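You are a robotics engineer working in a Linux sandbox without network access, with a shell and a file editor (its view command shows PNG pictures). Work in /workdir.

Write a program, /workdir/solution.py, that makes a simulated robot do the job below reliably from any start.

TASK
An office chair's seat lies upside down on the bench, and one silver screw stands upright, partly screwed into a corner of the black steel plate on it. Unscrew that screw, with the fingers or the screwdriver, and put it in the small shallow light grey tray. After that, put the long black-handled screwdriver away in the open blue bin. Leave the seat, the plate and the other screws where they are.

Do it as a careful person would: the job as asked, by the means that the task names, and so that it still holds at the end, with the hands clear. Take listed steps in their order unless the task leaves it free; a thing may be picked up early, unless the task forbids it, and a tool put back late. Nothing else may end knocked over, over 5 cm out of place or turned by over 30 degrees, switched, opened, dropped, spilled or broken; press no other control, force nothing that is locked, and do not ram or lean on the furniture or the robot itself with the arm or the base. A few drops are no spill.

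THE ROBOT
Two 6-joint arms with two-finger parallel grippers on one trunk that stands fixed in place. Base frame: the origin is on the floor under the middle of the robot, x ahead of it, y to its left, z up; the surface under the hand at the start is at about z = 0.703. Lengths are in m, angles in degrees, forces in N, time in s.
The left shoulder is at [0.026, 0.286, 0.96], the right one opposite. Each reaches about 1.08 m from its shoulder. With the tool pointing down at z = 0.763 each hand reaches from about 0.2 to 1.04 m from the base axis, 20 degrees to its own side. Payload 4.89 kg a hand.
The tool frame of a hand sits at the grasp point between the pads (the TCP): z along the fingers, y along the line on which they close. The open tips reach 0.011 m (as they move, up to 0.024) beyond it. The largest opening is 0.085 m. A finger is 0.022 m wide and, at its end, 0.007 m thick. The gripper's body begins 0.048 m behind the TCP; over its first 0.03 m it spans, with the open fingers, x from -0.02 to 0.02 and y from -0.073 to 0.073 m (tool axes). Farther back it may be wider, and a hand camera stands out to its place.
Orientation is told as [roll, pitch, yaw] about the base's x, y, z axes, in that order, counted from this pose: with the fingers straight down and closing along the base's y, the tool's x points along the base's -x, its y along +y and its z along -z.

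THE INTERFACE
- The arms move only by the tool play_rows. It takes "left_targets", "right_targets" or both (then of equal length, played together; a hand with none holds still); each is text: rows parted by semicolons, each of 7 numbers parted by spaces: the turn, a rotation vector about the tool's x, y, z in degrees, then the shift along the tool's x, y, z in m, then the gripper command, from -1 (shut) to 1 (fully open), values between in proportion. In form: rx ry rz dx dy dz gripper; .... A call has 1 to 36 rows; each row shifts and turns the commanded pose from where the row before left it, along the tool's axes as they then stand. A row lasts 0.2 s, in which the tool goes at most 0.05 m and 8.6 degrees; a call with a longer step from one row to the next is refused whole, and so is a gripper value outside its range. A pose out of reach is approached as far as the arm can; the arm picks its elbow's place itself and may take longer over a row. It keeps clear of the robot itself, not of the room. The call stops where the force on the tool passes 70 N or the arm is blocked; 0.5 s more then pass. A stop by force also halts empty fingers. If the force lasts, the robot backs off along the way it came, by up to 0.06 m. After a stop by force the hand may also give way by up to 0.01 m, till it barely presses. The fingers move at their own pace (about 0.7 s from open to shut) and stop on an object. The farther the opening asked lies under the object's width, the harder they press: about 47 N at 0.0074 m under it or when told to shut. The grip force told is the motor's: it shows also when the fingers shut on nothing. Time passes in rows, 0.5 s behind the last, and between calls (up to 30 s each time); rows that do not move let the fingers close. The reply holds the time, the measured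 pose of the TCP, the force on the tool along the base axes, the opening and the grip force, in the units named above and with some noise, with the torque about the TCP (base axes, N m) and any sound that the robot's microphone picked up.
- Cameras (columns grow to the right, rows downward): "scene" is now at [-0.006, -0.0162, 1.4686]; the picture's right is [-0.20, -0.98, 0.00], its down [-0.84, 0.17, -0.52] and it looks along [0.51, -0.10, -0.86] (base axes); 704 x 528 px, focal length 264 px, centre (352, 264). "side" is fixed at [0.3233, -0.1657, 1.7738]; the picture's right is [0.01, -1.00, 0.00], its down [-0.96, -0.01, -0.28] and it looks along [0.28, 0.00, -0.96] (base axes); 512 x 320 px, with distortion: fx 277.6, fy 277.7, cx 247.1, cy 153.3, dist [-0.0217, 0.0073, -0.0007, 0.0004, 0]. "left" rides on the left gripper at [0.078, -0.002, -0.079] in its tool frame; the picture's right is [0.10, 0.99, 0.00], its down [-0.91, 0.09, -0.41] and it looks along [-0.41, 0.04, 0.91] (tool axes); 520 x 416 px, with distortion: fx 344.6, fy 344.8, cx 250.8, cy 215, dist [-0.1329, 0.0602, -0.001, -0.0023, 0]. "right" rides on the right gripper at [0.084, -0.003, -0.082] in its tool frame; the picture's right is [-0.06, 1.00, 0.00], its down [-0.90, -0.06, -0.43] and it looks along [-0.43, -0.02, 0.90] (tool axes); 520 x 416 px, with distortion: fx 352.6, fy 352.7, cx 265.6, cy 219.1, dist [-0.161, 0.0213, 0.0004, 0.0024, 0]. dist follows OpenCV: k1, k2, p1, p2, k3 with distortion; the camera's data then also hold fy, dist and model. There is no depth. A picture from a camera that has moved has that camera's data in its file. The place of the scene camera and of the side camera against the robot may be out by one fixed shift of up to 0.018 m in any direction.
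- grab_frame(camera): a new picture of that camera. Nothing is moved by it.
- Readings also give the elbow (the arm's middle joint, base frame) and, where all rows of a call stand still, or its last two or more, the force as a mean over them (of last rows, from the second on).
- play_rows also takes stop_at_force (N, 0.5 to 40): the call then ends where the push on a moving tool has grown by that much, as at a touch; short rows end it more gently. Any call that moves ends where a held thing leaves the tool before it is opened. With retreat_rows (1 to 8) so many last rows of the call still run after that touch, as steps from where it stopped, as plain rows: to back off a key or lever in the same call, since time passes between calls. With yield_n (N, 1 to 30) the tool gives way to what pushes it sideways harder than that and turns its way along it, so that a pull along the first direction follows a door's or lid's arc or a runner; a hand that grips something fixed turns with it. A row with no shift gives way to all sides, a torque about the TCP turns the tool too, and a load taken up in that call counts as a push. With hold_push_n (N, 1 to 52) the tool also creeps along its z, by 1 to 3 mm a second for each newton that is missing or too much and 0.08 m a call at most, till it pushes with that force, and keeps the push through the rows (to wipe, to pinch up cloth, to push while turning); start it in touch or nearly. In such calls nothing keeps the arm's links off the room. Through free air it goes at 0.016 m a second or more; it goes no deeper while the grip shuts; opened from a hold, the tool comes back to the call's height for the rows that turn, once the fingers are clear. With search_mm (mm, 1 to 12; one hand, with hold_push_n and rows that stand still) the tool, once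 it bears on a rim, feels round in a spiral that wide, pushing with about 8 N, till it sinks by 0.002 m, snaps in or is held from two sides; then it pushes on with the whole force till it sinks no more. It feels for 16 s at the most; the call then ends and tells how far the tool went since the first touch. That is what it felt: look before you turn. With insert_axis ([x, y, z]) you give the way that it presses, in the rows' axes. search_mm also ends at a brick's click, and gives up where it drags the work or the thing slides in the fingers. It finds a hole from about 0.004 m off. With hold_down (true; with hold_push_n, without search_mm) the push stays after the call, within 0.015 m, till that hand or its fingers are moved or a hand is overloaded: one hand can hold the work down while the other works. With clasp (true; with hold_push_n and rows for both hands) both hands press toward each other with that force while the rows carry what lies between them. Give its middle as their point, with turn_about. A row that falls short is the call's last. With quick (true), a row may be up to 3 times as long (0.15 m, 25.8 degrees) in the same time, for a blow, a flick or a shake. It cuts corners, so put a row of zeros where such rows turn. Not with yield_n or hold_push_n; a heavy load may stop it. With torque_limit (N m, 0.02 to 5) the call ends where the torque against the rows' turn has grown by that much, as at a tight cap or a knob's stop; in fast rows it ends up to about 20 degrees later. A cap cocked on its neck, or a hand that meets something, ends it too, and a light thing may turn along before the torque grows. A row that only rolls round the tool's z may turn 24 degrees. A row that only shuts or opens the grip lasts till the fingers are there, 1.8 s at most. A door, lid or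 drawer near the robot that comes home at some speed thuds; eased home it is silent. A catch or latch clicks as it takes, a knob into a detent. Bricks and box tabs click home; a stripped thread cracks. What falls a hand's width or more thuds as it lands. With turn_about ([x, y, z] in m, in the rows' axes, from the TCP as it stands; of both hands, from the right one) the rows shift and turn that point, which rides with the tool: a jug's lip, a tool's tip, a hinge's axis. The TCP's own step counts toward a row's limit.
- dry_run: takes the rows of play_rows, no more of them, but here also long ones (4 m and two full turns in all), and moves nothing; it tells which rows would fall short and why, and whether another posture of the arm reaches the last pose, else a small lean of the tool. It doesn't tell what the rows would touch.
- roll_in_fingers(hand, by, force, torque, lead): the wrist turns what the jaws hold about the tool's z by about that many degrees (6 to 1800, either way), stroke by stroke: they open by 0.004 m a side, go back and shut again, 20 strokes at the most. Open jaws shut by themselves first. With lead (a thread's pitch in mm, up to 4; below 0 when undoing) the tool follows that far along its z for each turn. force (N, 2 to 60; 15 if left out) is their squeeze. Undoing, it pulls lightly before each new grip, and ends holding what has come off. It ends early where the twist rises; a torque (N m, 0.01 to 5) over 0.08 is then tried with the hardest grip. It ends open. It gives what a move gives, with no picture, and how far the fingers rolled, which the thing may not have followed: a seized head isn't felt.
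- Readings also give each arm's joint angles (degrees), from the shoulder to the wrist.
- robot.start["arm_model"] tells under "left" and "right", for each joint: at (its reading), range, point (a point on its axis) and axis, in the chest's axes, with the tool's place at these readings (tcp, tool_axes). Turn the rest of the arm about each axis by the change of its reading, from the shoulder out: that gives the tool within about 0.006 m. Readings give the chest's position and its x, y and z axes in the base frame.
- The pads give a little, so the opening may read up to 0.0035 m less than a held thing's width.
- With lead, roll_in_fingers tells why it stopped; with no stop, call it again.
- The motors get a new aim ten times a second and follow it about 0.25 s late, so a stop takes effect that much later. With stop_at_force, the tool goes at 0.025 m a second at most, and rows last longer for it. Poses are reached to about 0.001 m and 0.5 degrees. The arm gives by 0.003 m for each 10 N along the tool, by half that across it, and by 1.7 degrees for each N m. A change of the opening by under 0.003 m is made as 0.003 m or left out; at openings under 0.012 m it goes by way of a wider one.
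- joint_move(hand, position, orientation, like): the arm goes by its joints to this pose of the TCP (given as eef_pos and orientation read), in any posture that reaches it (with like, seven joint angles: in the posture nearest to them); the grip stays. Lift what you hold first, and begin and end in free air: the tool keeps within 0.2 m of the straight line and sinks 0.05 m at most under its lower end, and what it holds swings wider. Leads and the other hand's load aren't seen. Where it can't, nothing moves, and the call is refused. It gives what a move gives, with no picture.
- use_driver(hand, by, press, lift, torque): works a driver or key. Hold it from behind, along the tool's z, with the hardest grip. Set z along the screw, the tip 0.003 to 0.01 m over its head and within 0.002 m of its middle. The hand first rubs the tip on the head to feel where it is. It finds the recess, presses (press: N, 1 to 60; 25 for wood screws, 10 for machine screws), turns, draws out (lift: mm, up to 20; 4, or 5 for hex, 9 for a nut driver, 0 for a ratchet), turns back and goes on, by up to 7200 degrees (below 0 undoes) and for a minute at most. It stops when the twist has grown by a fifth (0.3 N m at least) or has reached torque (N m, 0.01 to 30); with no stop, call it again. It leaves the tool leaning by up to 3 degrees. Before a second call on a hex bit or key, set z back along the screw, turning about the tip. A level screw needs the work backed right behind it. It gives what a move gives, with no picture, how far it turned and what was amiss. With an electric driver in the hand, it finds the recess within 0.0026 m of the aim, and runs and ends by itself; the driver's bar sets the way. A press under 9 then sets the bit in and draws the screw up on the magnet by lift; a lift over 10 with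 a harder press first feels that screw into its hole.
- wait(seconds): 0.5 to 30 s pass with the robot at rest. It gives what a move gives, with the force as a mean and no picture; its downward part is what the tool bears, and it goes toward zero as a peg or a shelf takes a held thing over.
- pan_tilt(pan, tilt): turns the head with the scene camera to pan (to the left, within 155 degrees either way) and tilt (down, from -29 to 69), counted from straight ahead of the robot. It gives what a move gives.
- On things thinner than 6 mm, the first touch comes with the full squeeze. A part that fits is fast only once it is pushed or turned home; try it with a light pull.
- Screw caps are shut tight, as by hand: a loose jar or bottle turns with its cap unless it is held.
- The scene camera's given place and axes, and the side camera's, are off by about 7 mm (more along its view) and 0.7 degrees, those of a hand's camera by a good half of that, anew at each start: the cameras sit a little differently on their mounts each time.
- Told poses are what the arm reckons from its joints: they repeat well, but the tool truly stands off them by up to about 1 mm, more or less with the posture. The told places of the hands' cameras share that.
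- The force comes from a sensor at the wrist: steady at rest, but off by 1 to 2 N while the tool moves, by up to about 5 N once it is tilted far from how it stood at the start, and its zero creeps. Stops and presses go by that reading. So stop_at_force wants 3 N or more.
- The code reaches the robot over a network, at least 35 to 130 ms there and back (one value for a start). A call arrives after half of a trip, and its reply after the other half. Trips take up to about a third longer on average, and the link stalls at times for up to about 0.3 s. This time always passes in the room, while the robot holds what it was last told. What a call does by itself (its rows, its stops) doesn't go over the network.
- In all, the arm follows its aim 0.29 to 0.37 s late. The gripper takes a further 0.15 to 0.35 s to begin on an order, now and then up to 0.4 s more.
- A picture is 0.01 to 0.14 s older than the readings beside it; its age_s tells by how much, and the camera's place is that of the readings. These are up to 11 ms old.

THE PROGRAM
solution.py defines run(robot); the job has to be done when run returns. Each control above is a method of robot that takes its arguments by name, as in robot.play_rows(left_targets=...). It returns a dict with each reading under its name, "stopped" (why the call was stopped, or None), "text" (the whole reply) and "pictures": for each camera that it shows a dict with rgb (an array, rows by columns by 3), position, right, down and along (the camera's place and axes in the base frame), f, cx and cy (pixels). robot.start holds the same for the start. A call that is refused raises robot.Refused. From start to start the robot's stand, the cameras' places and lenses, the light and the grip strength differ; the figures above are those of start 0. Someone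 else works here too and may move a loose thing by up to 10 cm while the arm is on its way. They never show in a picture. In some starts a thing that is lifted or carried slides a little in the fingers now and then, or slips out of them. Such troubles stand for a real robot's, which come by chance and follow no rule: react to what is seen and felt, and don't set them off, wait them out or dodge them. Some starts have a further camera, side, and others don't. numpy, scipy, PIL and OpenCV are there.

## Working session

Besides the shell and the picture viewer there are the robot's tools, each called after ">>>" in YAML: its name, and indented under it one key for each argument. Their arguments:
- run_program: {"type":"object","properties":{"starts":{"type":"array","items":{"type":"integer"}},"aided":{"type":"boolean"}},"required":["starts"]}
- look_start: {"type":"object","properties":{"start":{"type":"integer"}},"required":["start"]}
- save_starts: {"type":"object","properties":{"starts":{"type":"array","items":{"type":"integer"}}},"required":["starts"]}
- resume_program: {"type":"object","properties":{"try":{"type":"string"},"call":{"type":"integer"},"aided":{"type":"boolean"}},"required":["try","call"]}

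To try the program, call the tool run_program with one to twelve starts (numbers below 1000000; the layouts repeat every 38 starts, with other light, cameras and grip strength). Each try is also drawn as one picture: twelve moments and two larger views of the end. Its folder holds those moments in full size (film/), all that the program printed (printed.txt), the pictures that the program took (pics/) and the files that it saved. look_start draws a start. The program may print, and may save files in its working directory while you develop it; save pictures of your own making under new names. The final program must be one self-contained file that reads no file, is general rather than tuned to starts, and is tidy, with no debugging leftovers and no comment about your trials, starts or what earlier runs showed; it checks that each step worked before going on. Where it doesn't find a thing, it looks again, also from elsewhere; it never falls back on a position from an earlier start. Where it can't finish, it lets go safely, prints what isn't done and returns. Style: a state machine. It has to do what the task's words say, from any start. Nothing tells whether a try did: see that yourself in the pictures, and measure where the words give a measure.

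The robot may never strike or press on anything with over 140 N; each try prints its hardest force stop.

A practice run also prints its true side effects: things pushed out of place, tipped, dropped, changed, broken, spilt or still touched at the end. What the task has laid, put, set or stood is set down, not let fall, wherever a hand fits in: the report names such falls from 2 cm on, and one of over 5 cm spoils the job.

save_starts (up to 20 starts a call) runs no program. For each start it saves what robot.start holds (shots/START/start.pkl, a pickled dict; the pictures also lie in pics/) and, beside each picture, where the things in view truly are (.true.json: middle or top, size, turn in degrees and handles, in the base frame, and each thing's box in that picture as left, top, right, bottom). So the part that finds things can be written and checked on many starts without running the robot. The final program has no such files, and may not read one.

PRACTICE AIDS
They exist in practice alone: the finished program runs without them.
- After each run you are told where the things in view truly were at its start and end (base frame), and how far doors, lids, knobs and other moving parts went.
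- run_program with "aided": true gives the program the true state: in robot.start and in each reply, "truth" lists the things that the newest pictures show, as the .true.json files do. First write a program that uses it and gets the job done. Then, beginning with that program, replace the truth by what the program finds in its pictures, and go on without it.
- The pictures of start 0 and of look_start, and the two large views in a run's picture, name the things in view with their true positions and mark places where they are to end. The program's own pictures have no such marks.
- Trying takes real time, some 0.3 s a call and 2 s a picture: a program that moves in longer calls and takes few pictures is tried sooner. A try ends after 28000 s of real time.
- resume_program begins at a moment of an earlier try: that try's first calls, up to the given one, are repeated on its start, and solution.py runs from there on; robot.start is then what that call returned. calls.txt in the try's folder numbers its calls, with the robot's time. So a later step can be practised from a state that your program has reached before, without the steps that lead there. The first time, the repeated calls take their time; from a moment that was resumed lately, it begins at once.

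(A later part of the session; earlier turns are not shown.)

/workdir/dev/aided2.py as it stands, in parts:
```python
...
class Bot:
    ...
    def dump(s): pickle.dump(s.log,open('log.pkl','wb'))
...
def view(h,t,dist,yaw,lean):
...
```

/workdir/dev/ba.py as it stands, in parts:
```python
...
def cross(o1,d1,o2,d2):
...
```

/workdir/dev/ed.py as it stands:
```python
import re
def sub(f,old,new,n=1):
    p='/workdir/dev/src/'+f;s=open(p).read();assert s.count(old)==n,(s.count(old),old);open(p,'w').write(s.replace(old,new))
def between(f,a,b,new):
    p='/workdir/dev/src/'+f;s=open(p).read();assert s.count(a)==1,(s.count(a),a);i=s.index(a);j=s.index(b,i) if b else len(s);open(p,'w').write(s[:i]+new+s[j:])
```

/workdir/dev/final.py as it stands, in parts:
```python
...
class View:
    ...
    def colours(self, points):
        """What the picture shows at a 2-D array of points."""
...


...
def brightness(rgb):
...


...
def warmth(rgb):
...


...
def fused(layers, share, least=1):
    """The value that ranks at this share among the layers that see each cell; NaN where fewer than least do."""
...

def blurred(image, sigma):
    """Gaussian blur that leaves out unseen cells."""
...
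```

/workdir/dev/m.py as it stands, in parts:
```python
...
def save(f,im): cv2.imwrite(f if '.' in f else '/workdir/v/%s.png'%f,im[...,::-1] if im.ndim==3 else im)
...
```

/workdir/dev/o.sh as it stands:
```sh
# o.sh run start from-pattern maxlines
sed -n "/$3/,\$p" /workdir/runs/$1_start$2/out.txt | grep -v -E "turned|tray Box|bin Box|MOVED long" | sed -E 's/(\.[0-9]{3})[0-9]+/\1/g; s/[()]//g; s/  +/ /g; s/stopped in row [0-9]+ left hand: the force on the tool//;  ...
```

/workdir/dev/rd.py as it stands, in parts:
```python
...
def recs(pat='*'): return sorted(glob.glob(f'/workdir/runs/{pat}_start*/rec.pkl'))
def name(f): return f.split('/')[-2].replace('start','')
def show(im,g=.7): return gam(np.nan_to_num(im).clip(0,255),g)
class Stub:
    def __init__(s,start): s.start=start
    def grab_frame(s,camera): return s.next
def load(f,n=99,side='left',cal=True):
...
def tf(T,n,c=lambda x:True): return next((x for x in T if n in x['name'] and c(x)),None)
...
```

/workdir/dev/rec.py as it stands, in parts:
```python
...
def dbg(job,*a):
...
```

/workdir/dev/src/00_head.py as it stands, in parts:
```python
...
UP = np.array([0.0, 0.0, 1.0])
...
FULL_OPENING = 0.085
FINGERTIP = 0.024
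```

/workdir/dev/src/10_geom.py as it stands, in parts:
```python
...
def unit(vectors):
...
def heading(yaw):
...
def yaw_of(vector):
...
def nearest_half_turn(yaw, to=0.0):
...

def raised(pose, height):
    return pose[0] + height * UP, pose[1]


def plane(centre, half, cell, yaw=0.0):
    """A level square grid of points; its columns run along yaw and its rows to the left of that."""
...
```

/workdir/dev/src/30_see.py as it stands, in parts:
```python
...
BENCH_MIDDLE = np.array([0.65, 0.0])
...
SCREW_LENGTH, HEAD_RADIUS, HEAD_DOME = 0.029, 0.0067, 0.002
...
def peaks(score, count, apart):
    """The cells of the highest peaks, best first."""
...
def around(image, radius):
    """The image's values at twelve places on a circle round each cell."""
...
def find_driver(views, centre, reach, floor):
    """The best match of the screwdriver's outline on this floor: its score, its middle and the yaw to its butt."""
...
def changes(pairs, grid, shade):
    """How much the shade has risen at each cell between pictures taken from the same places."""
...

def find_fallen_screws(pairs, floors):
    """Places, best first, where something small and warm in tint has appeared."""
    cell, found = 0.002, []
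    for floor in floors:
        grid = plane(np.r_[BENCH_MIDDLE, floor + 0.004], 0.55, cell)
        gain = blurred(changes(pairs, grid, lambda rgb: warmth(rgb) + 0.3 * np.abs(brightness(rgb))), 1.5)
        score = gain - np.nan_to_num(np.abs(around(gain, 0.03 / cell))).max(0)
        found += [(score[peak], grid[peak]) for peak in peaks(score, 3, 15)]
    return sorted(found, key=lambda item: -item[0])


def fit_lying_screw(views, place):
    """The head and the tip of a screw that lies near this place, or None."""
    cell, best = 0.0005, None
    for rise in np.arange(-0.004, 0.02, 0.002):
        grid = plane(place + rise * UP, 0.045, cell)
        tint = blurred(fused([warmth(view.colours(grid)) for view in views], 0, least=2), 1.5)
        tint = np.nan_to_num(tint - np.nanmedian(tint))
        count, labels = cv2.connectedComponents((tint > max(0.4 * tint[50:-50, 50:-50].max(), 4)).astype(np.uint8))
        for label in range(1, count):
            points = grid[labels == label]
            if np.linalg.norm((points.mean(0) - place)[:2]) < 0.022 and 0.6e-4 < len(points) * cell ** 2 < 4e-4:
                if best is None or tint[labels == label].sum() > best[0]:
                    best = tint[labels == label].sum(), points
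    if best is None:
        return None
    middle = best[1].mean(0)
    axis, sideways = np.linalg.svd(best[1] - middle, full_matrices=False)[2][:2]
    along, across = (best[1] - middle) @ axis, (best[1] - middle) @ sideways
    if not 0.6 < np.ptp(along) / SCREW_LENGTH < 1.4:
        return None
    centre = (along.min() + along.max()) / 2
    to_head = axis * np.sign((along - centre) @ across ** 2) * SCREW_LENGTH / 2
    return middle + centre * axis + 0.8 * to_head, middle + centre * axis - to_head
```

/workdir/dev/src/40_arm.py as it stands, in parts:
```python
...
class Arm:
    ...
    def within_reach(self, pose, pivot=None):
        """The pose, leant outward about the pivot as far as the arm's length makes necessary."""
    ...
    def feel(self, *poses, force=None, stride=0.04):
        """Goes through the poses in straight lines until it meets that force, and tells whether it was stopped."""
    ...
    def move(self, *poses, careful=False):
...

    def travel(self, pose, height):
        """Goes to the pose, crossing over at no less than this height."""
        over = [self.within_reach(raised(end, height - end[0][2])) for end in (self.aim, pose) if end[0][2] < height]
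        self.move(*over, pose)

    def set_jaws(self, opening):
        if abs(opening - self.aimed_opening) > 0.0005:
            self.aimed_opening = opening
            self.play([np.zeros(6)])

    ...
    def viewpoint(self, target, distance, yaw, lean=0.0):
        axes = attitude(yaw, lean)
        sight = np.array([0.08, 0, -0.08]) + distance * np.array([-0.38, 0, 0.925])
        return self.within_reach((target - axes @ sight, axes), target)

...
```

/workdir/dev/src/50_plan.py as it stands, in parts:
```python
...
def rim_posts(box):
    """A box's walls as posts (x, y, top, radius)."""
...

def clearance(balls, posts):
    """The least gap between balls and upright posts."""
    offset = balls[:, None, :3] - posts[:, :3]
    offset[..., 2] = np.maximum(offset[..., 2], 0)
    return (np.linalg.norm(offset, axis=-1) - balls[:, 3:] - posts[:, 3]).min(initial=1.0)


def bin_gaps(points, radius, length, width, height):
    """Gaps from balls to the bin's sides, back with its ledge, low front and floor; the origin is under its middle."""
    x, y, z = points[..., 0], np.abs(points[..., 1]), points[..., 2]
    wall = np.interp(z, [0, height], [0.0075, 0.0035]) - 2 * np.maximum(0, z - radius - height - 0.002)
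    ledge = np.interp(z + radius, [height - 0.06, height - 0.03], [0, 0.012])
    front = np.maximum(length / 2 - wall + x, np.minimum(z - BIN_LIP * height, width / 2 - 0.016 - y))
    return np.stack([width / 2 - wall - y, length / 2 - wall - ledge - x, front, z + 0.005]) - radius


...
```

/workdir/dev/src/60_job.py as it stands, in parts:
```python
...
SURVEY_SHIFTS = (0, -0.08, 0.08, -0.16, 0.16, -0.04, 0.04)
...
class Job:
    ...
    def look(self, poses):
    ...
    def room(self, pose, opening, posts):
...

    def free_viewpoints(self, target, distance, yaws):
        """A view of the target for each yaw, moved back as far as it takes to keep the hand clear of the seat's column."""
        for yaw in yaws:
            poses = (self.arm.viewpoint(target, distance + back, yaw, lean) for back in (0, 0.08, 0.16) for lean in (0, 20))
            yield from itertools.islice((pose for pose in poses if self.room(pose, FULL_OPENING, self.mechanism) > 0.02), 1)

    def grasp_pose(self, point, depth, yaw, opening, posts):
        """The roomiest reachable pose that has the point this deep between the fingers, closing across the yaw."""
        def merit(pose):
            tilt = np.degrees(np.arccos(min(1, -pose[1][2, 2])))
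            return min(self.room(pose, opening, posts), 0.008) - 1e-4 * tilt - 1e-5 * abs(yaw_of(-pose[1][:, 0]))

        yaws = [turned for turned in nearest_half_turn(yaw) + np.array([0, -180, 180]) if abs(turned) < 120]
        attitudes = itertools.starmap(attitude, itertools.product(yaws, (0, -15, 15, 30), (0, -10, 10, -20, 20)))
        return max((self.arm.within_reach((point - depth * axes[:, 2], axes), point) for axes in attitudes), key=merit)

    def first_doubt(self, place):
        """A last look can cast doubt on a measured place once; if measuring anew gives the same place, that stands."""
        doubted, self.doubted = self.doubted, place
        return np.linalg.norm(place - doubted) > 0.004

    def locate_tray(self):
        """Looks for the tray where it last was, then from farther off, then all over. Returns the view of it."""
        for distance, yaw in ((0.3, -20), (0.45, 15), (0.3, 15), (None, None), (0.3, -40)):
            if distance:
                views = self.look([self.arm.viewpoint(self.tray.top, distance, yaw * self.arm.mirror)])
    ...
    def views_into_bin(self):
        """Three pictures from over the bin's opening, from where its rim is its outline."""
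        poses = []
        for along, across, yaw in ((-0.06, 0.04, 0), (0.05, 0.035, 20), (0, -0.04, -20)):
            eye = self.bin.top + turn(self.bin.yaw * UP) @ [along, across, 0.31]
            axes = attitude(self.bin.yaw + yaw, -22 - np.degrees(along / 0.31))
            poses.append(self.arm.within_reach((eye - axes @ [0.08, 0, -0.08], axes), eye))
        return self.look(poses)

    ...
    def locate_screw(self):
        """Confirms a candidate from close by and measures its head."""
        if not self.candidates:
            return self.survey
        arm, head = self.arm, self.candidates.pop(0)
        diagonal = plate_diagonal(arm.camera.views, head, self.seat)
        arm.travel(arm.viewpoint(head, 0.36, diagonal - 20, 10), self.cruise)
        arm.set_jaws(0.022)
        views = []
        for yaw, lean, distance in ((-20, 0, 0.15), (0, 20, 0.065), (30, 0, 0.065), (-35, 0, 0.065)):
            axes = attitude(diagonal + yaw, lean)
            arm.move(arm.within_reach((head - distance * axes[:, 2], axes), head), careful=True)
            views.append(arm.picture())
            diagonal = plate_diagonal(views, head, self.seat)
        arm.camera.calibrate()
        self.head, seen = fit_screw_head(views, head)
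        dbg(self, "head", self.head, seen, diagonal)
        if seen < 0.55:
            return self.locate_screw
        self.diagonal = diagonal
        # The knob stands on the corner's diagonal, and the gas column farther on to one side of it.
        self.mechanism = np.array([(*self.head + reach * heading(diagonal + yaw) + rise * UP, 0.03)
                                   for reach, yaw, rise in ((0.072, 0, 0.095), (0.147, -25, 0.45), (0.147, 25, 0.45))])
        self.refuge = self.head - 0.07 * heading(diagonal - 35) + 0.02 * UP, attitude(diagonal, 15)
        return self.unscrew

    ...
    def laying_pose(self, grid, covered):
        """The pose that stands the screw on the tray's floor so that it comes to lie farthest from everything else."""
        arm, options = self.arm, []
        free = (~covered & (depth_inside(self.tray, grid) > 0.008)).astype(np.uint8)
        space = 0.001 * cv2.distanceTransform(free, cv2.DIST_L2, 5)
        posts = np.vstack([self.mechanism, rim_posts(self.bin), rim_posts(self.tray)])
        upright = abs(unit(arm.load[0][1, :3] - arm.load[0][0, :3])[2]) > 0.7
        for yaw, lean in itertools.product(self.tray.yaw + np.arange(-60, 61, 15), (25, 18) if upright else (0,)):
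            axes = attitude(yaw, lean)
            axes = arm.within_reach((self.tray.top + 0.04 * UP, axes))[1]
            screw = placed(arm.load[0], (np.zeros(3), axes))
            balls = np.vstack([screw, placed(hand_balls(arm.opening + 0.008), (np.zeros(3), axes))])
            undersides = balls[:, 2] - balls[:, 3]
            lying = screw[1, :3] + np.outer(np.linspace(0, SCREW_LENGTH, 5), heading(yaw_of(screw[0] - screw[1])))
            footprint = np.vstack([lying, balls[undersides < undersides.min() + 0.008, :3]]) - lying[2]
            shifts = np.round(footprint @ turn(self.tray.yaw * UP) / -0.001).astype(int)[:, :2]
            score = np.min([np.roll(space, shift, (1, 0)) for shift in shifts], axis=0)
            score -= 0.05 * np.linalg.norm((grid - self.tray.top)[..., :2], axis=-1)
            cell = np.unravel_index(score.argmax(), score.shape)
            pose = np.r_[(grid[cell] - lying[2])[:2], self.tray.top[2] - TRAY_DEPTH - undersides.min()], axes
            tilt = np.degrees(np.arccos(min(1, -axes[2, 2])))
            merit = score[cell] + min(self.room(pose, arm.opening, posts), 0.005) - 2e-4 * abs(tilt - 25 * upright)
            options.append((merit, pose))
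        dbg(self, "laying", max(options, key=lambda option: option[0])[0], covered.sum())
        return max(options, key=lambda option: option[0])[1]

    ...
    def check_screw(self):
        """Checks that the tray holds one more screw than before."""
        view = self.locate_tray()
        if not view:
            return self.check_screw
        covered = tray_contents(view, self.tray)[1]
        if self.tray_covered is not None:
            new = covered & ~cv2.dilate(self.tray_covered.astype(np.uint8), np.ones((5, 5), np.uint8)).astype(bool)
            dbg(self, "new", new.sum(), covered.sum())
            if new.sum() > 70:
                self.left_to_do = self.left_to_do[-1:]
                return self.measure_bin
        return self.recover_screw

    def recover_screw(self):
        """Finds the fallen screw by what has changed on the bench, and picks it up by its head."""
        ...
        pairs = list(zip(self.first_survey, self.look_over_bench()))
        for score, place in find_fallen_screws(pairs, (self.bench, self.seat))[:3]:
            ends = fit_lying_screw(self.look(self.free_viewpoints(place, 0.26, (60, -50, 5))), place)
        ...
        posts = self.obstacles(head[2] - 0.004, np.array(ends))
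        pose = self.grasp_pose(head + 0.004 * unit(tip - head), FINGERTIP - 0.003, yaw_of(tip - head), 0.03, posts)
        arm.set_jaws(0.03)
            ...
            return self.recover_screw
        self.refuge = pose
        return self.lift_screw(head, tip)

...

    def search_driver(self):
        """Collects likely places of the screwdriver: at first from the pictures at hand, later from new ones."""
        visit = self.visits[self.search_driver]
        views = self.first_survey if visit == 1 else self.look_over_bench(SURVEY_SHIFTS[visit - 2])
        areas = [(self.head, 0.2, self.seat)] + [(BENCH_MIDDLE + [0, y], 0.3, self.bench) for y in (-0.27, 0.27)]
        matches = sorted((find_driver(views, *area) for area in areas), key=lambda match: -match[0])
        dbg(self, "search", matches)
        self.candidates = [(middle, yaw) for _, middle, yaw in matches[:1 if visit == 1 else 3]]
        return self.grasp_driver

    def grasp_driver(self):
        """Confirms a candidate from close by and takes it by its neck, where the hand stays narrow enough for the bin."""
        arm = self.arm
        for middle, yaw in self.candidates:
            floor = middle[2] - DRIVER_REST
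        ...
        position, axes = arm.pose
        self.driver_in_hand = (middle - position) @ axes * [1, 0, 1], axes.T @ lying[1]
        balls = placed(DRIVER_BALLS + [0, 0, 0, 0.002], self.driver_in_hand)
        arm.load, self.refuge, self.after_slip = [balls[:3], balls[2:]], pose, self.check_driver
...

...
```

View /workdir/v/a.png

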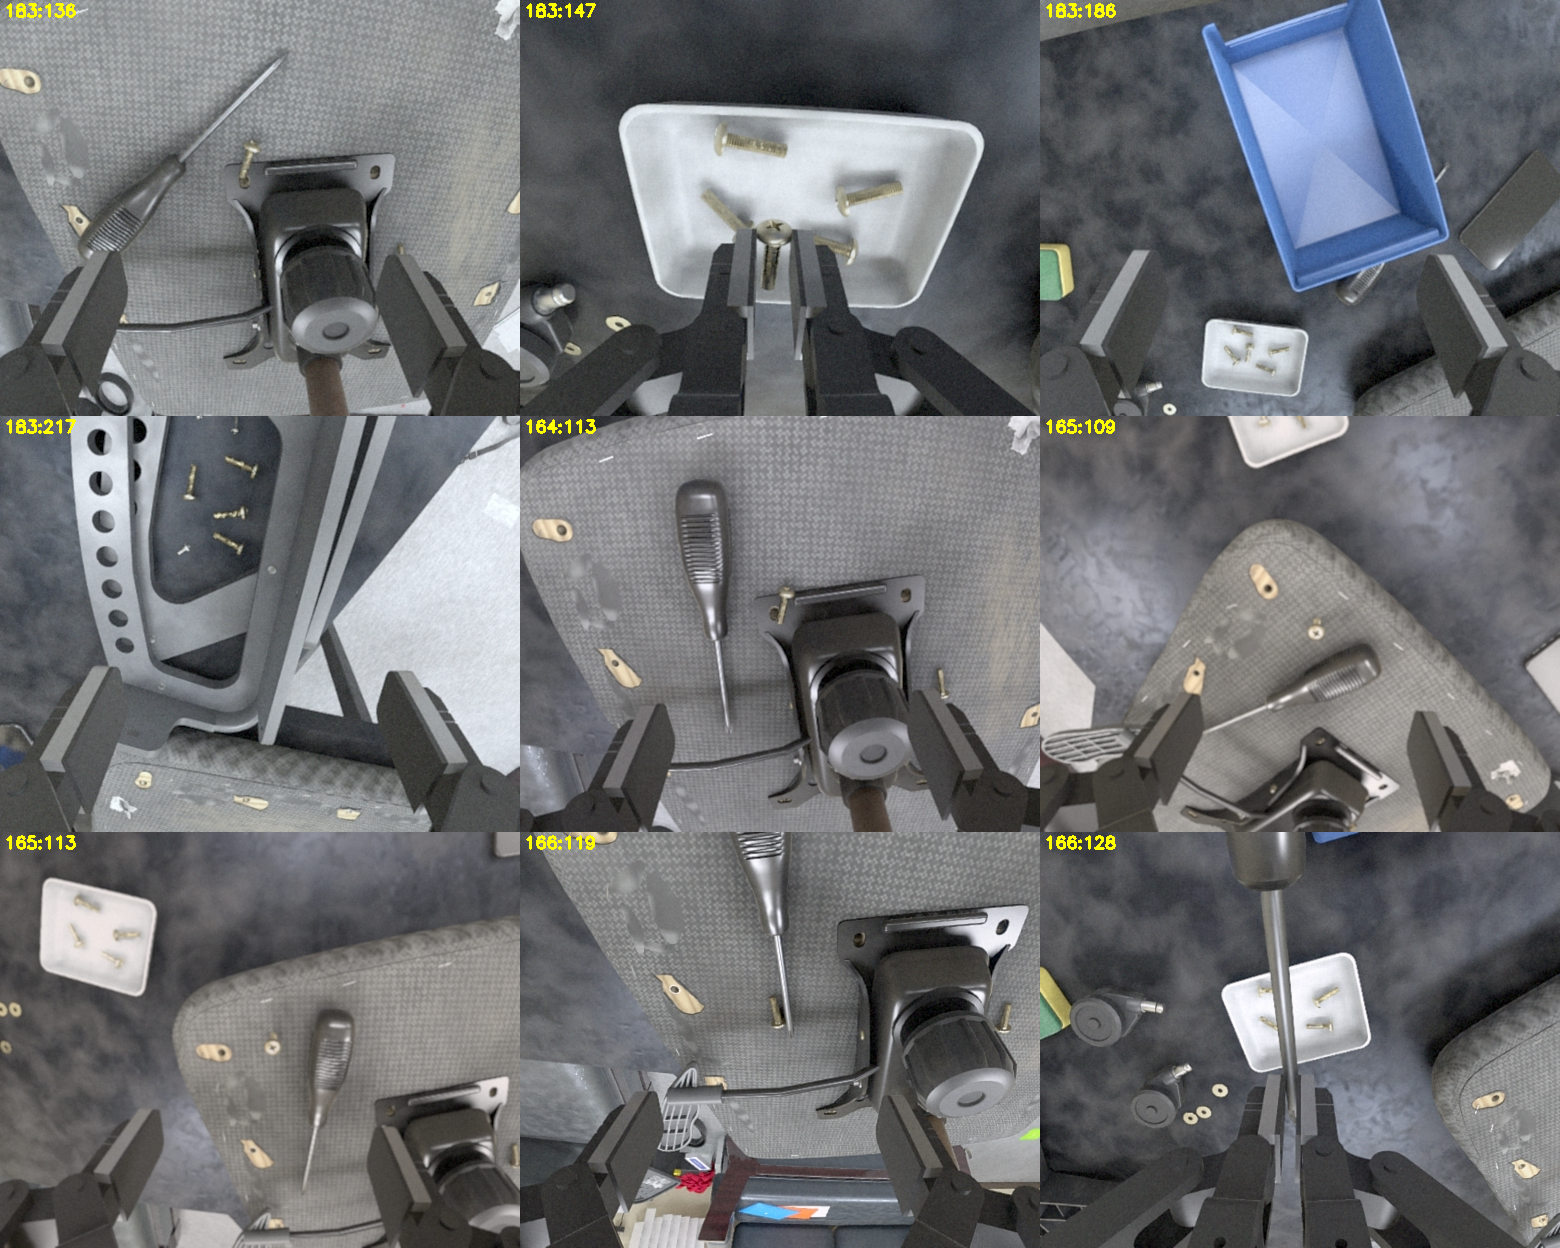

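```bash
cd /workdir/dev; cat > e.py <<'E'
from ed import *
J='60_job.py'
between('40_arm.py',"    def travel(","    def set_jaws",'''    def travel(self, pose, height):
        """Goes to the pose, crossing over at no less than this height and coming down from there carefully."""
        start, end = (self.within_reach(raised(low, height - low[0][2])) if low[0][2] < height else low
                      for low in (self.aim, pose))
        self.move(start, end)
        if end is not pose:
            self.move(pose, careful=True)

''')
between('30_see.py',"def find_fallen_screws",None,'''def find_fallen_screws(pairs, floors):
    """Places, best first, where something small and warm in tint has appeared."""
    cell, found = 0.002, []
    for floor in floors:
        grid = plane(np.r_[BENCH_MIDDLE, floor + 0.004], 0.55, cell)
        gain = blurred(changes(pairs, grid, lambda rgb: warmth(rgb) + 0.3 * np.abs(brightness(rgb))), 1.5)
        score = gain - np.nan_to_num(np.abs(around(gain, 0.03 / cell))).max(0)
        found += [(score[peak], grid[peak]) for peak in peaks(score, 3, 15)]
    return [place for score, place in sorted(found, key=lambda item: -item[0]) if score > 7]


def fit_fallen_screw(views, place):
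    """The head and the tip of a screw that lies or stands near this place, or None."""
    cell, patches = 0.0005, []
    for rise in np.arange(-0.004, 0.03, 0.002):
        grid = plane(place + rise * UP, 0.05, cell)
        tint = blurred(fused([warmth(view.colours(grid)) for view in views], 0, least=2), 1.5)
        tint = np.nan_to_num(tint - np.nanmedian(tint))
        count, labels = cv2.connectedComponents((tint > max(0.4 * tint[50:-50, 50:-50].max(), 4)).astype(np.uint8))
        for label in range(1, count):
            points = grid[labels == label]
            if np.linalg.norm((points.mean(0) - place)[:2]) < 0.025 and 0.6e-4 < len(points) * cell ** 2 < 4e-4:
                patches.append((tint[labels == label].sum(), points))
    if not patches:
        return None
    points = max(patches, key=lambda patch: patch[0])[1]
    middle = points.mean(0)
    axis, sideways = np.linalg.svd(points - middle, full_matrices=False)[2][:2]
    along, across = (points - middle) @ axis, (points - middle) @ sideways
    if np.ptp(along) > 1.4 * SCREW_LENGTH:
        return None
    if np.ptp(along) < 0.6 * SCREW_LENGTH:
        return middle, middle - (SCREW_LENGTH - HEAD_DOME) * UP
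    centre = (along.min() + along.max()) / 2
    to_head = axis * np.sign((along - centre) @ across ** 2) * SCREW_LENGTH / 2
    return middle + centre * axis + 0.8 * to_head, middle + centre * axis - to_head

''')
between(J,"    def free_viewpoints","    def first_doubt",'''    def free_viewpoints(self, target, distance, yaws):
        """A view of the target for each yaw that keeps the hand, and if it can the line of sight, clear of tall things."""
        posts = np.vstack([self.mechanism, rim_posts(self.bin)])

        def openness(pose):
            sight = np.linspace(target, pose[0] + pose[1] @ CAMERA_ABOUT, 20)[4:]
            return min(clearance(np.c_[sight, np.zeros(len(sight))], posts), 0.02)

        for yaw in yaws:
            poses = (self.arm.viewpoint(target, distance + back, yaw, lean)
                     for back in (0, 0.08, 0.16) for lean in (0, 20, -20, -35))
            free = [pose for pose in poses if self.room(pose, FULL_OPENING, posts) > 0.02]
            if free:
                yield max(free, key=openness)

    def grasp_pose(self, point, depth, yaw, opening, posts):
        """The roomiest reachable pose that has the point this deep between the fingers, closing across the yaw."""
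        def merit(pose):
            return min(self.room(pose, opening, posts), 0.008) - 1e-4 * tilt(pose[1]) - 1e-5 * abs(yaw_of(-pose[1][:, 0]))

        yaws = [turned for turned in nearest_half_turn(yaw) + np.array([0, -180, 180]) if abs(turned) < 120]
        attitudes = itertools.starmap(attitude, itertools.product(yaws, (0, -15, 15, 30), range(-30, 31, 10)))
        return max((self.arm.within_reach((point - depth * axes[:, 2], axes), point) for axes in attitudes), key=merit)

''')
sub(J,'''            tilt = np.degrees(np.arccos(min(1, -axes[2, 2])))
            merit = score[cell] + min(self.room(pose, arm.opening, posts), 0.005) - 2e-4 * abs(tilt - 25 * upright)
''','''            merit = score[cell] + min(self.room(pose, arm.opening, posts), 0.008) - 2e-4 * abs(tilt(axes) - 25 * upright)
''')
sub('10_geom.py',"def raised(",'''def tilt(axes):
    return np.degrees(np.arccos(min(1, -axes[2, 2])))


def raised(''')
sub('00_head.py',"FINGERTIP = 0.024\n","FINGERTIP = 0.024\nCAMERA_ABOUT = np.array([0.08, 0.0, -0.08])\n")
sub('40_arm.py',"np.array([0.08, 0, -0.08]) + distance","CAMERA_ABOUT + distance")
sub(J,"axes @ [0.08, 0, -0.08]","axes @ CAMERA_ABOUT")
between(J,"        # The knob stands","        self.refuge = self.head",'''        # Housing and knob stand on the corner's diagonal, and the gas column farther on to one side of it.
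        parts = ((0.072, 0, 0.02, 0.055), (0.072, 0, 0.095, 0.03), (0.147, -25, 0.45, 0.03), (0.147, 25, 0.45, 0.03))
        self.mechanism = np.array([(*self.head + reach * heading(diagonal + yaw) + rise * UP, radius)
                                   for reach, yaw, rise, radius in parts])
''')
between(J,"        for score, place in find_fallen_screws","        else:\n            return self.recover_screw",'''        for place in find_fallen_screws(pairs, (self.bench, self.seat))[:3]:
            ends = fit_fallen_screw(self.look(self.free_viewpoints(place, 0.26, (60, -50, 5))), place)
            dbg(self, "fallen", place, ends)
            if ends:
                break
''')
between(J,"        pose = self.grasp_pose(head + 0.004","        self.refuge = pose\n",'''        # The pads are wider than the head, so each try puts their spare width on the other side of it.
        point = head + 0.005 * (-1) ** self.visits[self.recover_screw] * unit(tip - head) * [1, 1, 0]
        pose = self.grasp_pose(point, FINGERTIP - 0.003, yaw_of(tip - head), 0.024, posts)
        arm.set_jaws(0.024)
        arm.travel(raised(pose, 0.02), self.cruise)
        if arm.feel(raised(pose, -0.007), force=4, stride=0.001):
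            arm.move(raised(arm.aim, 0.0025))
        arm.set_jaws(0.008)
        dbg(self, "regrip", arm.opening, arm.height - pose[0][2], arm.reading[arm.side + "_orientation"])
        if abs(arm.opening - 2 * HEAD_RADIUS) > 0.003:
            arm.set_jaws(0.024)
            return self.recover_screw
''')
between(J,"    def search_driver","    def grasp_driver",'''    def search_driver(self):
        """Collects likely places of the screwdriver: from the survey, and later anew all the way from seat to bin."""
        views, areas = self.first_survey, [(self.head, 0.2, self.seat)]
        if self.visits[self.search_driver] > 1:
            way = np.linspace(self.head, self.bin.top, 4) * [1, 1, 0] + self.bench * UP
            aside = [0, SURVEY_SHIFTS[self.visits[self.search_driver] - 2], 0]
            views = self.look(pose for place in way for pose in self.free_viewpoints(place + aside, 0.45, (-70, 70)))
            areas += [(place, 0.2, self.bench) for place in way[1:]]
        matches = sorted((find_driver(views, *area) for area in areas), key=lambda match: -match[0])
        dbg(self, "search", matches)
        self.candidates = [(middle, yaw) for _, middle, yaw in matches]
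        return self.grasp_driver

''')
sub(J,'''        self.driver_in_hand = (middle - position) @ axes * [1, 0, 1], axes.T @ lying[1]
''','''        axis = unit(heading(yaw) @ axes * [1, 0, 1])
        side = unit(np.cross(axis, UP))
        self.driver_in_hand = (middle - position) @ axes * [1, 0, 1], np.c_[axis, side, np.cross(axis, side)]
''')
# flat-topped posts
between('50_plan.py',"def clearance","def bin_gaps",'''def clearance(balls, posts):
    """The least gap between balls and upright posts."""
    beside = np.linalg.norm(balls[:, None, :2] - posts[:, :2], axis=-1) - posts[:, 3]
    above = balls[:, None, 2] - posts[:, 2]
    gaps = np.where((beside > 0) & (above > 0), np.hypot(beside, above), np.maximum(beside, above))
    return (gaps - balls[:, 3:]).min(initial=1.0)


''')
E
python e.py; python mk.py inj.py rec.py; cat > t1.py <<'E'
from rd import *
log=pickle.load(open('/workdir/runs/014_start164/rec.pkl','rb'))
T=sum((x.get('truth',[]) for _,_,x in log[:30]),[])
for n in ('tension knob','tilt housing','outer tube','height lever','armrest','chair seat','star','base'): print(tf(T,n))
E
python t1.py
```

```text
{'name': 'tilt tension knob', 'centre': [0.929, 0.132, 0.858], 'handles': [[0.929, 0.132, 0.862]], 'moves': 'turns', 'axis': [0.0, 0.0, -1.0], 'pivot': [0.929, 0.132, 0.862], 'now': 0.0, 'shut_open': [0.0, 720.0]}
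{'name': 'tilt housing', 'centre': [0.973, 0.14, 0.805], 'moves': 'turns', 'axis': [-0.19, 0.98, 0.0], 'pivot': [1.014, 0.148, 0.8], 'now': -0.0, 'shut_open': [0.0, 10.0]}
{'name': 'gas lift outer tube', 'centre': [1.016, 0.148, 1.09], 'moves': 'slides', 'axis': [0.0, 0.0, -1.0], 'now': -0.0, 'shut_open': [0.0, 0.1]}
{'name': 'seat height lever', 'centre': [1.05, -0.057, 0.819], 'handles': [[1.091, -0.088, 0.818]], 'moves': 'turns', 'axis': [0.98, 0.19, 0.0], 'pivot': [0.986, 0.112, 0.805], 'now': -0.0, 'shut_open': [0.0, 9.0]}
{'name': 'left-hand loop armrest', 'centre': [0.674, 0.6, 0.756], 'size': [0.42, 0.187, 0.087], 'yaw': 116.0, 'tilt': 0, 'foot_top_z': [0.713, 0.8]}
{'name': 'chair seat', 'centre': [0.987, 0.142, 0.742], 'size': [0.499, 0.532, 0.087], 'yaw': -79.0, 'tilt': 0, 'foot_top_z': [0.699, 0.786]}
None
None
```

>>> run_program:
  starts: [183,164,165,167]
  aided: true

```text
start 183: the program ran to its end; ended at 538 s after 303 calls; force stops 0; side effects: none; picture: runs/015_start183/film.png
truly, at the start (base frame, m): long cross-head screwdriver middle [0.883, -0.007, 0.781], turned -40.0 degrees; blue parts bin middle [0.457, -0.124, 0.752], turned -85.0 degrees; castor wheel middle [0.629, -0.447, 0.735], turned to -0.0 degrees (shut 0.0, open 360.0); castor wheel middle [0.736, -0.454, 0.735], turned to -0.0 degrees (shut 0.0, open 360.0); chair castor middle [0.639, -0.429, 0.717], turned -35.0 degrees; chair castor middle [0.731, -0.434, 0.717], turned 5.0 degrees; machine screw middle [0.699, -0.3, 0.702], turned -50.0 degrees; machine screw middle [0.67, -0.276, 0.702], turned -53.0 degrees; mobile phone middle [0.604, 0.11, 0.697], turned 34.0 degrees; screw tray middle [0.705, -0.27, 0.704], turned -112.0 degrees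; machine screw middle [0.73, -0.261, 0.702], turned -15.0 degrees; machine screw middle [0.708, -0.237, 0.702], turned -170.0 degrees; castor wheel middle [0.629, -0.449, 0.702], turned to 0.1 degrees (shut 0.0, open 360.0); castor wheel middle [0.892, -0.51, 0.797], turned to 0.0 degrees (shut 0.0, open 360.0); castor wheel middle [0.737, -0.456, 0.702], turned to 0.1 degrees (shut 0.0, open 360.0); gas lift outer tube middle [1.022, 0.121, 1.084], slid to -0.0 (shut 0.0, open 0.1)
truly, at the end (base frame, m): front right screw hole middle [0.897, 0.044, 0.741], turned -79.0 degrees; long cross-head screwdriver middle [0.884, -0.009, 0.781], turned -39.0 degrees; blue parts bin middle [0.457, -0.124, 0.752], turned -85.0 degrees; tilt tension knob middle [0.936, 0.104, 0.852], turned to 0.0 degrees (shut 0.0, open 720.0); machine screw middle [0.833, 0.039, 0.773], turned -132.0 degrees; tilt housing middle [0.979, 0.112, 0.799], turned to -0.0 degrees (shut 0.0, open 10.0); gas lift middle [1.022, 0.121, 0.903], turned -95.0 degrees; chair tilt mechanism middle [0.999, 0.116, 0.788], turned -79.0 degrees; machine screw middle [0.957, 0.194, 0.773], turned 91.0 degrees; gas lift outer tube middle [1.022, 0.121, 1.084], slid to -0.0 (shut 0.0, open 0.1); chair seat middle [0.994, 0.115, 0.736], turned -79.0 degrees; seat height lever middle [1.059, -0.084, 0.814], turned to -0.0 degrees (shut 0.0, open 9.0); mobile phone middle [0.604, 0.11, 0.697], turned 34.0 degrees; machine screw middle [0.708, -0.237, 0.702], turned -170.0 degrees; machine screw middle [0.73, -0.261, 0.702], turned -15.0 degrees; screw tray middle [0.705, -0.27, 0.704], turned -112.0 degrees
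truly, parts that move: castor wheel turns from 0 (shut) to 360 (open) degrees: -0 at the start, -0 to -0 on the way, -0 at the end; castor wheel turns from 0 (shut) to 360 (open) degrees: -0 at the start, -0 to -0 on the way, -0 at the end; castor wheel turns from 0 (shut) to 360 (open) degrees: 0.1 at the start, 0.1 to 0.1 on the way, 0.1 at the end; castor wheel turns from 0 (shut) to 360 (open) degrees: 0 at the start, 0 to 0 on the way, 0 at the end; castor wheel turns from 0 (shut) to 360 (open) degrees: 0.1 at the start, 0.1 to 0.1 on the way, 0.1 at the end; gas lift outer tube slides from 0 (shut) to 100 (open) mm: -0 at the start, -0 to -0 on the way, -0 at the end; tilt tension knob turns from 0 (shut) to 720 (open) degrees: 0 at the start, 0 to 0 on the way, 0 at the end; tilt housing turns from 0 (shut) to 10 (open) degrees: -0 at the start, -0 to -0 on the way, -0 at the end
Not done: put the screw in the tray; put the screwdriver in the bin

start 164: the program ran to its end; ended at 322 s after 205 calls; force stops 0; side effects: screw was dropped, not set down; picture: runs/015_start164/film.png
truly, at the start (base frame, m): long cross-head screwdriver middle [0.902, 0.029, 0.787], turned -177.0 degrees; blue parts bin middle [0.428, -0.1, 0.765], turned -89.0 degrees; mobile phone middle [0.6, 0.253, 0.703], turned -160.0 degrees; tilt tension knob middle [0.929, 0.132, 0.858], turned to 0.0 degrees (shut 0.0, open 720.0); machine screw middle [0.89, 0.073, 0.784], turned -79.0 degrees; castor wheel middle [0.616, -0.415, 0.741], turned to -0.0 degrees (shut 0.0, open 360.0); gas lift outer tube middle [1.016, 0.148, 1.09], slid to -0.0 (shut 0.0, open 0.1); chair castor middle [0.625, -0.397, 0.723], turned -35.0 degrees; castor wheel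 middle [0.722, -0.423, 0.741], turned to -0.0 degrees (shut 0.0, open 360.0); castor wheel middle [0.616, -0.417, 0.708], turned to 0.1 degrees (shut 0.0, open 360.0); gas lift middle [1.016, 0.148, 0.908], turned -95.0 degrees; chair castor middle [0.718, -0.403, 0.723], turned 5.0 degrees; sponge middle [0.522, -0.487, 0.715]
truly, at the end (base frame, m): long cross-head screwdriver middle [0.903, 0.029, 0.787], turned -177.0 degrees; blue parts bin middle [0.428, -0.1, 0.765], turned -89.0 degrees; scrubbing brush middle [0.477, -0.673, 0.741], turned -106.0 degrees; sponge middle [0.522, -0.487, 0.715]; castor wheel middle [0.533, -0.874, 0.802], turned to 0.0 degrees (shut 0.0, open 360.0)
truly, parts that move: tilt tension knob turns from 0 (shut) to 720 (open) degrees: 0 at the start, 0 to 0 on the way, 0 at the end; castor wheel turns from 0 (shut) to 360 (open) degrees: -0 at the start, -0 to -0 on the way, -0 at the end; gas lift outer tube slides from 0 (shut) to 100 (open) mm: -0 at the start, -0 to -0 on the way, -0 at the end; castor wheel turns from 0 (shut) to 360 (open) degrees: -0 at the start, -0 to -0 on the way, -0 at the end; castor wheel turns from 0 (shut) to 360 (open) degrees: 0.1 at the start, 0.1 to 0.1 on the way, 0.1 at the end; castor wheel turns from 0 (shut) to 360 (open) degrees: 0 at the start, 0 to 0 on the way, 0 at the end; tilt housing turns from 0 (shut) to 10 (open) degrees: -0 at the start, -0 to -0 on the way, -0 at the end; seat height lever turns from 0 (shut) to 9 (open) degrees: -0 at the start, -0 to -0 on the way, -0 at the end
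Not done: put the screw in the tray; put the screwdriver in the bin

start 165: the program ran to its end; ended at 391 s after 213 calls; force stops 0; side effects: screw was dropped, not set down; picture: runs/015_start165/film.png
truly, at the start (base frame, m): 
truly, at the end (base frame, m): long cross-head screwdriver middle [0.49, -0.018, 0.711], turned 144.0 degrees; blue parts bin middle [0.486, -0.019, 0.755], turned -99.0 degrees; machine screw middle [0.733, -0.085, 0.704], turned -40.0 degrees; castor wheel middle [0.701, -0.273, 0.737], turned to -0.0 degrees (shut 0.0, open 360.0); chair castor middle [0.707, -0.253, 0.719], turned -25.0 degrees; machine screw middle [0.761, -0.037, 0.704], turned -157.0 degrees; machine screw middle [0.772, -0.078, 0.704], turned -134.0 degrees; machine screw middle [0.767, -0.101, 0.704], turned -37.0 degrees; screw tray middle [0.766, -0.071, 0.706], turned -98.0 degrees; castor wheel middle [0.701, -0.275, 0.704], turned to 0.1 degrees (shut 0.0, open 360.0); machine screw middle [0.788, -0.057, 0.704], turned -2.0 degrees; scrubbing brush middle [0.612, -0.517, 0.737], turned -75.0 degrees; castor wheel middle [0.807, -0.262, 0.737], turned to -0.0 degrees (shut 0.0, open 360.0); chair castor middle [0.799, -0.242, 0.719], turned 15.0 degrees
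truly, parts that move: gas lift outer tube slides from 0 (shut) to 100 (open) mm: -0 at the start, -0 to -0 on the way, -0 at the end; tilt tension knob turns from 0 (shut) to 720 (open) degrees: 0 at the start, 0 to 0 on the way, 0 at the end; tilt housing turns from 0 (shut) to 10 (open) degrees: -0 at the start, -0 to -0 on the way, -0 at the end; seat height lever turns from 0 (shut) to 9 (open) degrees: -0 at the start, -0 to -0 on the way, -0 at the end; castor wheel turns from 0 (shut) to 360 (open) degrees: -0 at the start, -0 to -0 on the way, -0 at the end; castor wheel turns from 0 (shut) to 360 (open) degrees: -0 at the start, -0 to -0 on the way, -0 at the end; castor wheel turns from 0 (shut) to 360 (open) degrees: 0.1 at the start, 0.1 to 0.1 on the way, 0.1 at the end; castor wheel turns from 0 (shut) to 360 (open) degrees: 0.1 at the start, 0.1 to 0.1 on the way, 0.1 at the end
The job is done.

start 167: the program ran to its end; ended at 423 s after 219 calls; force stops 0; side effects: screw was dropped, not set down; picture: runs/015_start167/film.png
truly, at the start (base frame, m): long cross-head screwdriver middle [0.866, 0.06, 0.782], turned -175.0 degrees; blue parts bin middle [0.445, -0.107, 0.759], turned -91.0 degrees; castor wheel middle [0.731, -0.389, 0.736], turned to -0.0 degrees (shut 0.0, open 360.0); castor wheel middle [0.624, -0.386, 0.736], turned to -0.0 degrees (shut 0.0, open 360.0); castor wheel middle [0.89, -0.438, 0.798], turned to 0.0 degrees (shut 0.0, open 360.0); chair castor middle [0.725, -0.368, 0.718], turned 8.0 degrees; chair castor middle [0.633, -0.367, 0.718], turned -32.0 degrees; chair castor middle [0.906, -0.435, 0.776], turned -92.0 degrees; castor wheel middle [0.923, -0.439, 0.797], turned to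 0.0 degrees (shut 0.0, open 360.0); castor wheel middle [0.732, -0.39, 0.703], turned to 0.1 degrees (shut 0.0, open 360.0); castor wheel middle [0.624, -0.388, 0.703], turned to 0.1 degrees (shut 0.0, open 360.0); mobile phone middle [0.557, 0.209, 0.698], turned -56.0 degrees; sponge middle [0.603, -0.485, 0.71]; machine screw middle [0.692, -0.228, 0.703], turned -27.0 degrees; flat washer middle [0.805, -0.368, 0.695], turned -40.0 degrees; machine screw middle [0.656, -0.218, 0.703], turned -30.0 degrees
truly, at the end (base frame, m): long cross-head screwdriver middle [0.443, -0.103, 0.711], turned -80.0 degrees; blue parts bin middle [0.445, -0.107, 0.759], turned -91.0 degrees; machine screw middle [0.656, -0.218, 0.703], turned -30.0 degrees; machine screw middle [0.676, -0.168, 0.703], turned -151.0 degrees; machine screw middle [0.691, -0.16, 0.703], turned 177.0 degrees; screw tray middle [0.686, -0.198, 0.705], turned -89.0 degrees; machine screw middle [0.692, -0.228, 0.703], turned -27.0 degrees; castor wheel middle [0.624, -0.386, 0.736], turned to -0.0 degrees (shut 0.0, open 360.0); machine screw middle [0.706, -0.181, 0.703], turned 15.0 degrees; chair castor middle [0.633, -0.367, 0.718], turned -32.0 degrees; scrubbing brush middle [0.489, -0.672, 0.736], turned -138.0 degrees; castor wheel middle [0.624, -0.388, 0.703], turned to 0.1 degrees (shut 0.0, open 360.0); castor wheel middle [0.731, -0.389, 0.736], turned to -0.0 degrees (shut 0.0, open 360.0); castor wheel middle [0.567, -0.849, 0.798], turned to 0.0 degrees (shut 0.0, open 360.0); chair castor middle [0.725, -0.368, 0.718], turned 8.0 degrees
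truly, parts that move: castor wheel turns from 0 (shut) to 360 (open) degrees: -0 at the start, -0 to -0 on the way, -0 at the end; castor wheel turns from 0 (shut) to 360 (open) degrees: -0 at the start, -0 to -0 on the way, -0 at the end; castor wheel turns from 0 (shut) to 360 (open) degrees: 0 at the start, 0 to 0 on the way, 0 at the end; castor wheel turns from 0 (shut) to 360 (open) degrees: 0 at the start, 0 to 0 on the way, 0 at the end; castor wheel turns from 0 (shut) to 360 (open) degrees: 0.1 at the start, 0.1 to 0.1 on the way, 0.1 at the end; castor wheel turns from 0 (shut) to 360 (open) degrees: 0.1 at the start, 0.1 to 0.1 on the way, 0.1 at the end; tilt tension knob turns from 0 (shut) to 720 (open) degrees: 0 at the start, 0 to 0 on the way, 0 at the end; gas lift outer tube slides from 0 (shut) to 100 (open) mm: -0 at the start, -0 to -0 on the way, -0 at the end
The job is done.
```

```bash
cd /workdir; dev/o.sh 015 183 INJECT 19 | grep -v -E "stop|recover"; dev/o.sh 015 164 INJECT 8;  dev/o.sh 015 165 INJECT 40 110| grep -v -E "\] [a-z_]+$"; dev/o.sh 015 167 INJECT 40 110 | grep -v -E "\] [a-z_]+$"; cd dev; cat > t1.py <<'E'
from rd import *
log=pickle.load(open('/workdir/runs/015_start164/rec.pkl','rb'))
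print({tuple(t['centre']) for _,_,x in log[92:] for t in x.get('truth',[]) if t['name']=='machine screw'})
log=pickle.load(open('/workdir/runs/015_start183/rec.pkl','rb'))
l=None
for i,(_,_,x) in enumerate(log):
    for t in x.get('truth',[]):
        if i>111 and t['name']=='machine screw' and abs(t['centre'][1]-.04)<.1 and t['centre']!=l: l=t['centre'];print(i,l,t['yaw'],t['tilt'])
E
python t1.py
```

```text
INJECT lay_screw 1 18
[88] SLIPPED
[88] check_screw
[114] fallen [0.828 0.048 0.774] [0.828 , 0.047, 0.776], [0.828 , 0.047, 0.749]
[120] regrip 0.008 0.009 [-0.2, 0.1, 0.1]
[144] fallen [0.828 0.046 0.774] [0.828, 0.047, 0.776], [0.828, 0.047, 0.749]
[150] regrip 0.008 0.008 [0.1, 0.0, 0.1]
[174] fallen [0.828 0.048 0.774] [0.828, 0.046, 0.776], [0.828, 0.046, 0.749]
[180] regrip 0.007 0.008 [-0.1, -0.1, 0.0]
[204] fallen [0.828 0.048 0.774] [0.828, 0.047 , 0.776], [0.828, 0.047 , 0.749]
[210] regrip 0.007 0.008 [0.1, 0.0, 0.1]

INJECT lay_screw 2 19
[88] SLIPPED
[88] check_screw
[92] recover_screw
[108] recover_screw
[124] recover_screw
[140] recover_screw
[156] recover_screw

INJECT lay_screw 7 19
HEARD ['heard: thud'] 155.9
[88] SLIPPED
[114] fallen [0.824 0.11 0.773] [0.823, 0.103, 0.777], [0.825, 0.13 , 0.777]
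 stop 118   4
[120] regrip 0.013 -0.001 [0.1, -0.1, 86.5]
[124] laying 0.016 744
[127] hover [ 0.001 0.000 -0.001 ] 0.973
 stop 129   3
[130] touch 0.000 [0.1, 0.1, -8.2]
[136] new 138 908
[142] search [0.379, [0.904, 0.187, 0.782], -179.0]
[148] driver 0.499 [0.903 0.184 0.782] -176.500
[152] hover 0.529 [-0.001 0.000 0. ] 0.000
[154] grip 0.019 [ 0.000 -0.000 0.000] [-0.2, -0.1, 3.3]
INJECT stow_driver 3 17
HEARD ['heard: thud'] 279.8
[156] SLIPPED
[163] in bin 0.000
[185] search [0.369, [0.928, 0.166, 0.782], 178.5, 0.205, [ 0.724, -0.073, 0.707], -91.0, 0.191, [ 0.739, -0.0
[191] driver 0.382 [0.925 0.167 0.782] 177.500
[195] hover 0.523 [ 0.002 -0.000 0. ] 1.000
[197] grip 0.019 [-0.000 -0.000 0.000] [0.1, 0.2, -2.7]
[201] hover [-0.000 -0.000 -0. ] 0.296 0.862
 stop 202   4
[203] first touch -0.001

INJECT lay_screw 15 19
HEARD ['heard: thud'] 171.3
[88] SLIPPED
[117] fallen [ 0.692 -0.166 0.699] None
[142] fallen [ 0.692 -0.164 0.699] [ 0.678, -0.179, 0.703 ], [ 0.672, -0.153, 0.703 ]
[148] search [0.389, [0.867, 0.060, 0.782], -176.0]
[154] driver 0.493 [0.866 0.059 0.782] -175.000
[158] hover 0.506 [0.001 0.000 0. ] 0.000
[160] grip 0.019 [-0.000 0.000 -0.000] [-0.5, 0.0, 5.2]
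INJECT stow_driver 0 17
HEARD ['heard: thud'] 308.5
[162] SLIPPED
[169] in bin 0.000
[191] search [0.430, [0.877, 0.062, 0.782], -174.5, 0.271, [0.902, 0.056, 0.708 ], -175.0, 0.225, [ 0.643, -0.
[197] driver 0.431 [0.878 0.061 0.782] -175.500
[201] hover 0.594 [0.001 0.000 0. ] -1.500
[203] grip 0.019 [-0.000 0.000 0.000] [10.2, -0.1, 4.3]
[207] hover [-0.000 0.000 -0. ] -0.008 1.000
 stop 208   4
[209] first touch -0.000
[218] in bin 0.003
The job is done.

{(0.657, -0.243, 0.708), (0.891, 0.072, 0.788), (0.694, -0.204, 0.708), (0.686, -0.266, 0.708), (0.952, 0.222, 0.779), (0.717, -0.227, 0.708)}
112 [0.831, 0.038, 0.773] -143.0 81
118 [0.832, 0.039, 0.773] -134.0 81
298 [0.833, 0.039, 0.773] -131.0 81
```

```bash
cd /workdir/dev; cat > mkfs.py <<'E'
from rd import *
import re
out=[]
for f in recs('01[4-9]')+recs('02?'):
    txt=open(f.replace('rec.pkl','out.txt')).read()
    m=re.search(r'\[(\d+) \d+s\] fallen [^\[]*\[([^\]]*)\]',txt)
    if not m: continue
    c=int(m.group(1));place=np.array(m.group(2).split(),float)
    a,T=load(f,sum(n=='grab_frame' for n,_,_ in pickle.load(open(f,'rb'))[:c+1]));V=a.camera.views[-3:]
    t=min((t for t in V[-1].T[:80] if t['name']=='machine screw'),key=lambda t:np.linalg.norm(t['centre']-place))
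    for v in V: v.T=None
    a.camera.views=[];out.append((name(f),V,place,t))
pickle.dump(out,open('fs.pkl','wb'))
E
python mkfs.py; cat > t1.py <<'E'
from rd import *
ims=[]
for n,V,place,t in pickle.load(open('fs.pkl','rb')):
    g=plane(np.array(t['centre']),.035,.0005);C=[v.colours(g) for v in V]
    W=[warmth(c) for c in C];W=[w-np.nanmedian(w) for w in W]
    R=[warmth(c)/np.sqrt(brightness(c)+10)*11 for c in C];R=[blurred(w-np.nanmedian(w),1.5) for w in R]
    ims+=[show(c) for c in C]+[show(blurred(fused(W,0,2),1.5)*8,1),show(fused(R,0,2)*8,1),show(fused(R,.5,2)*8,1)]
save('a',grid(ims,12))
E
python t1.py
```

```text
(no output)
```

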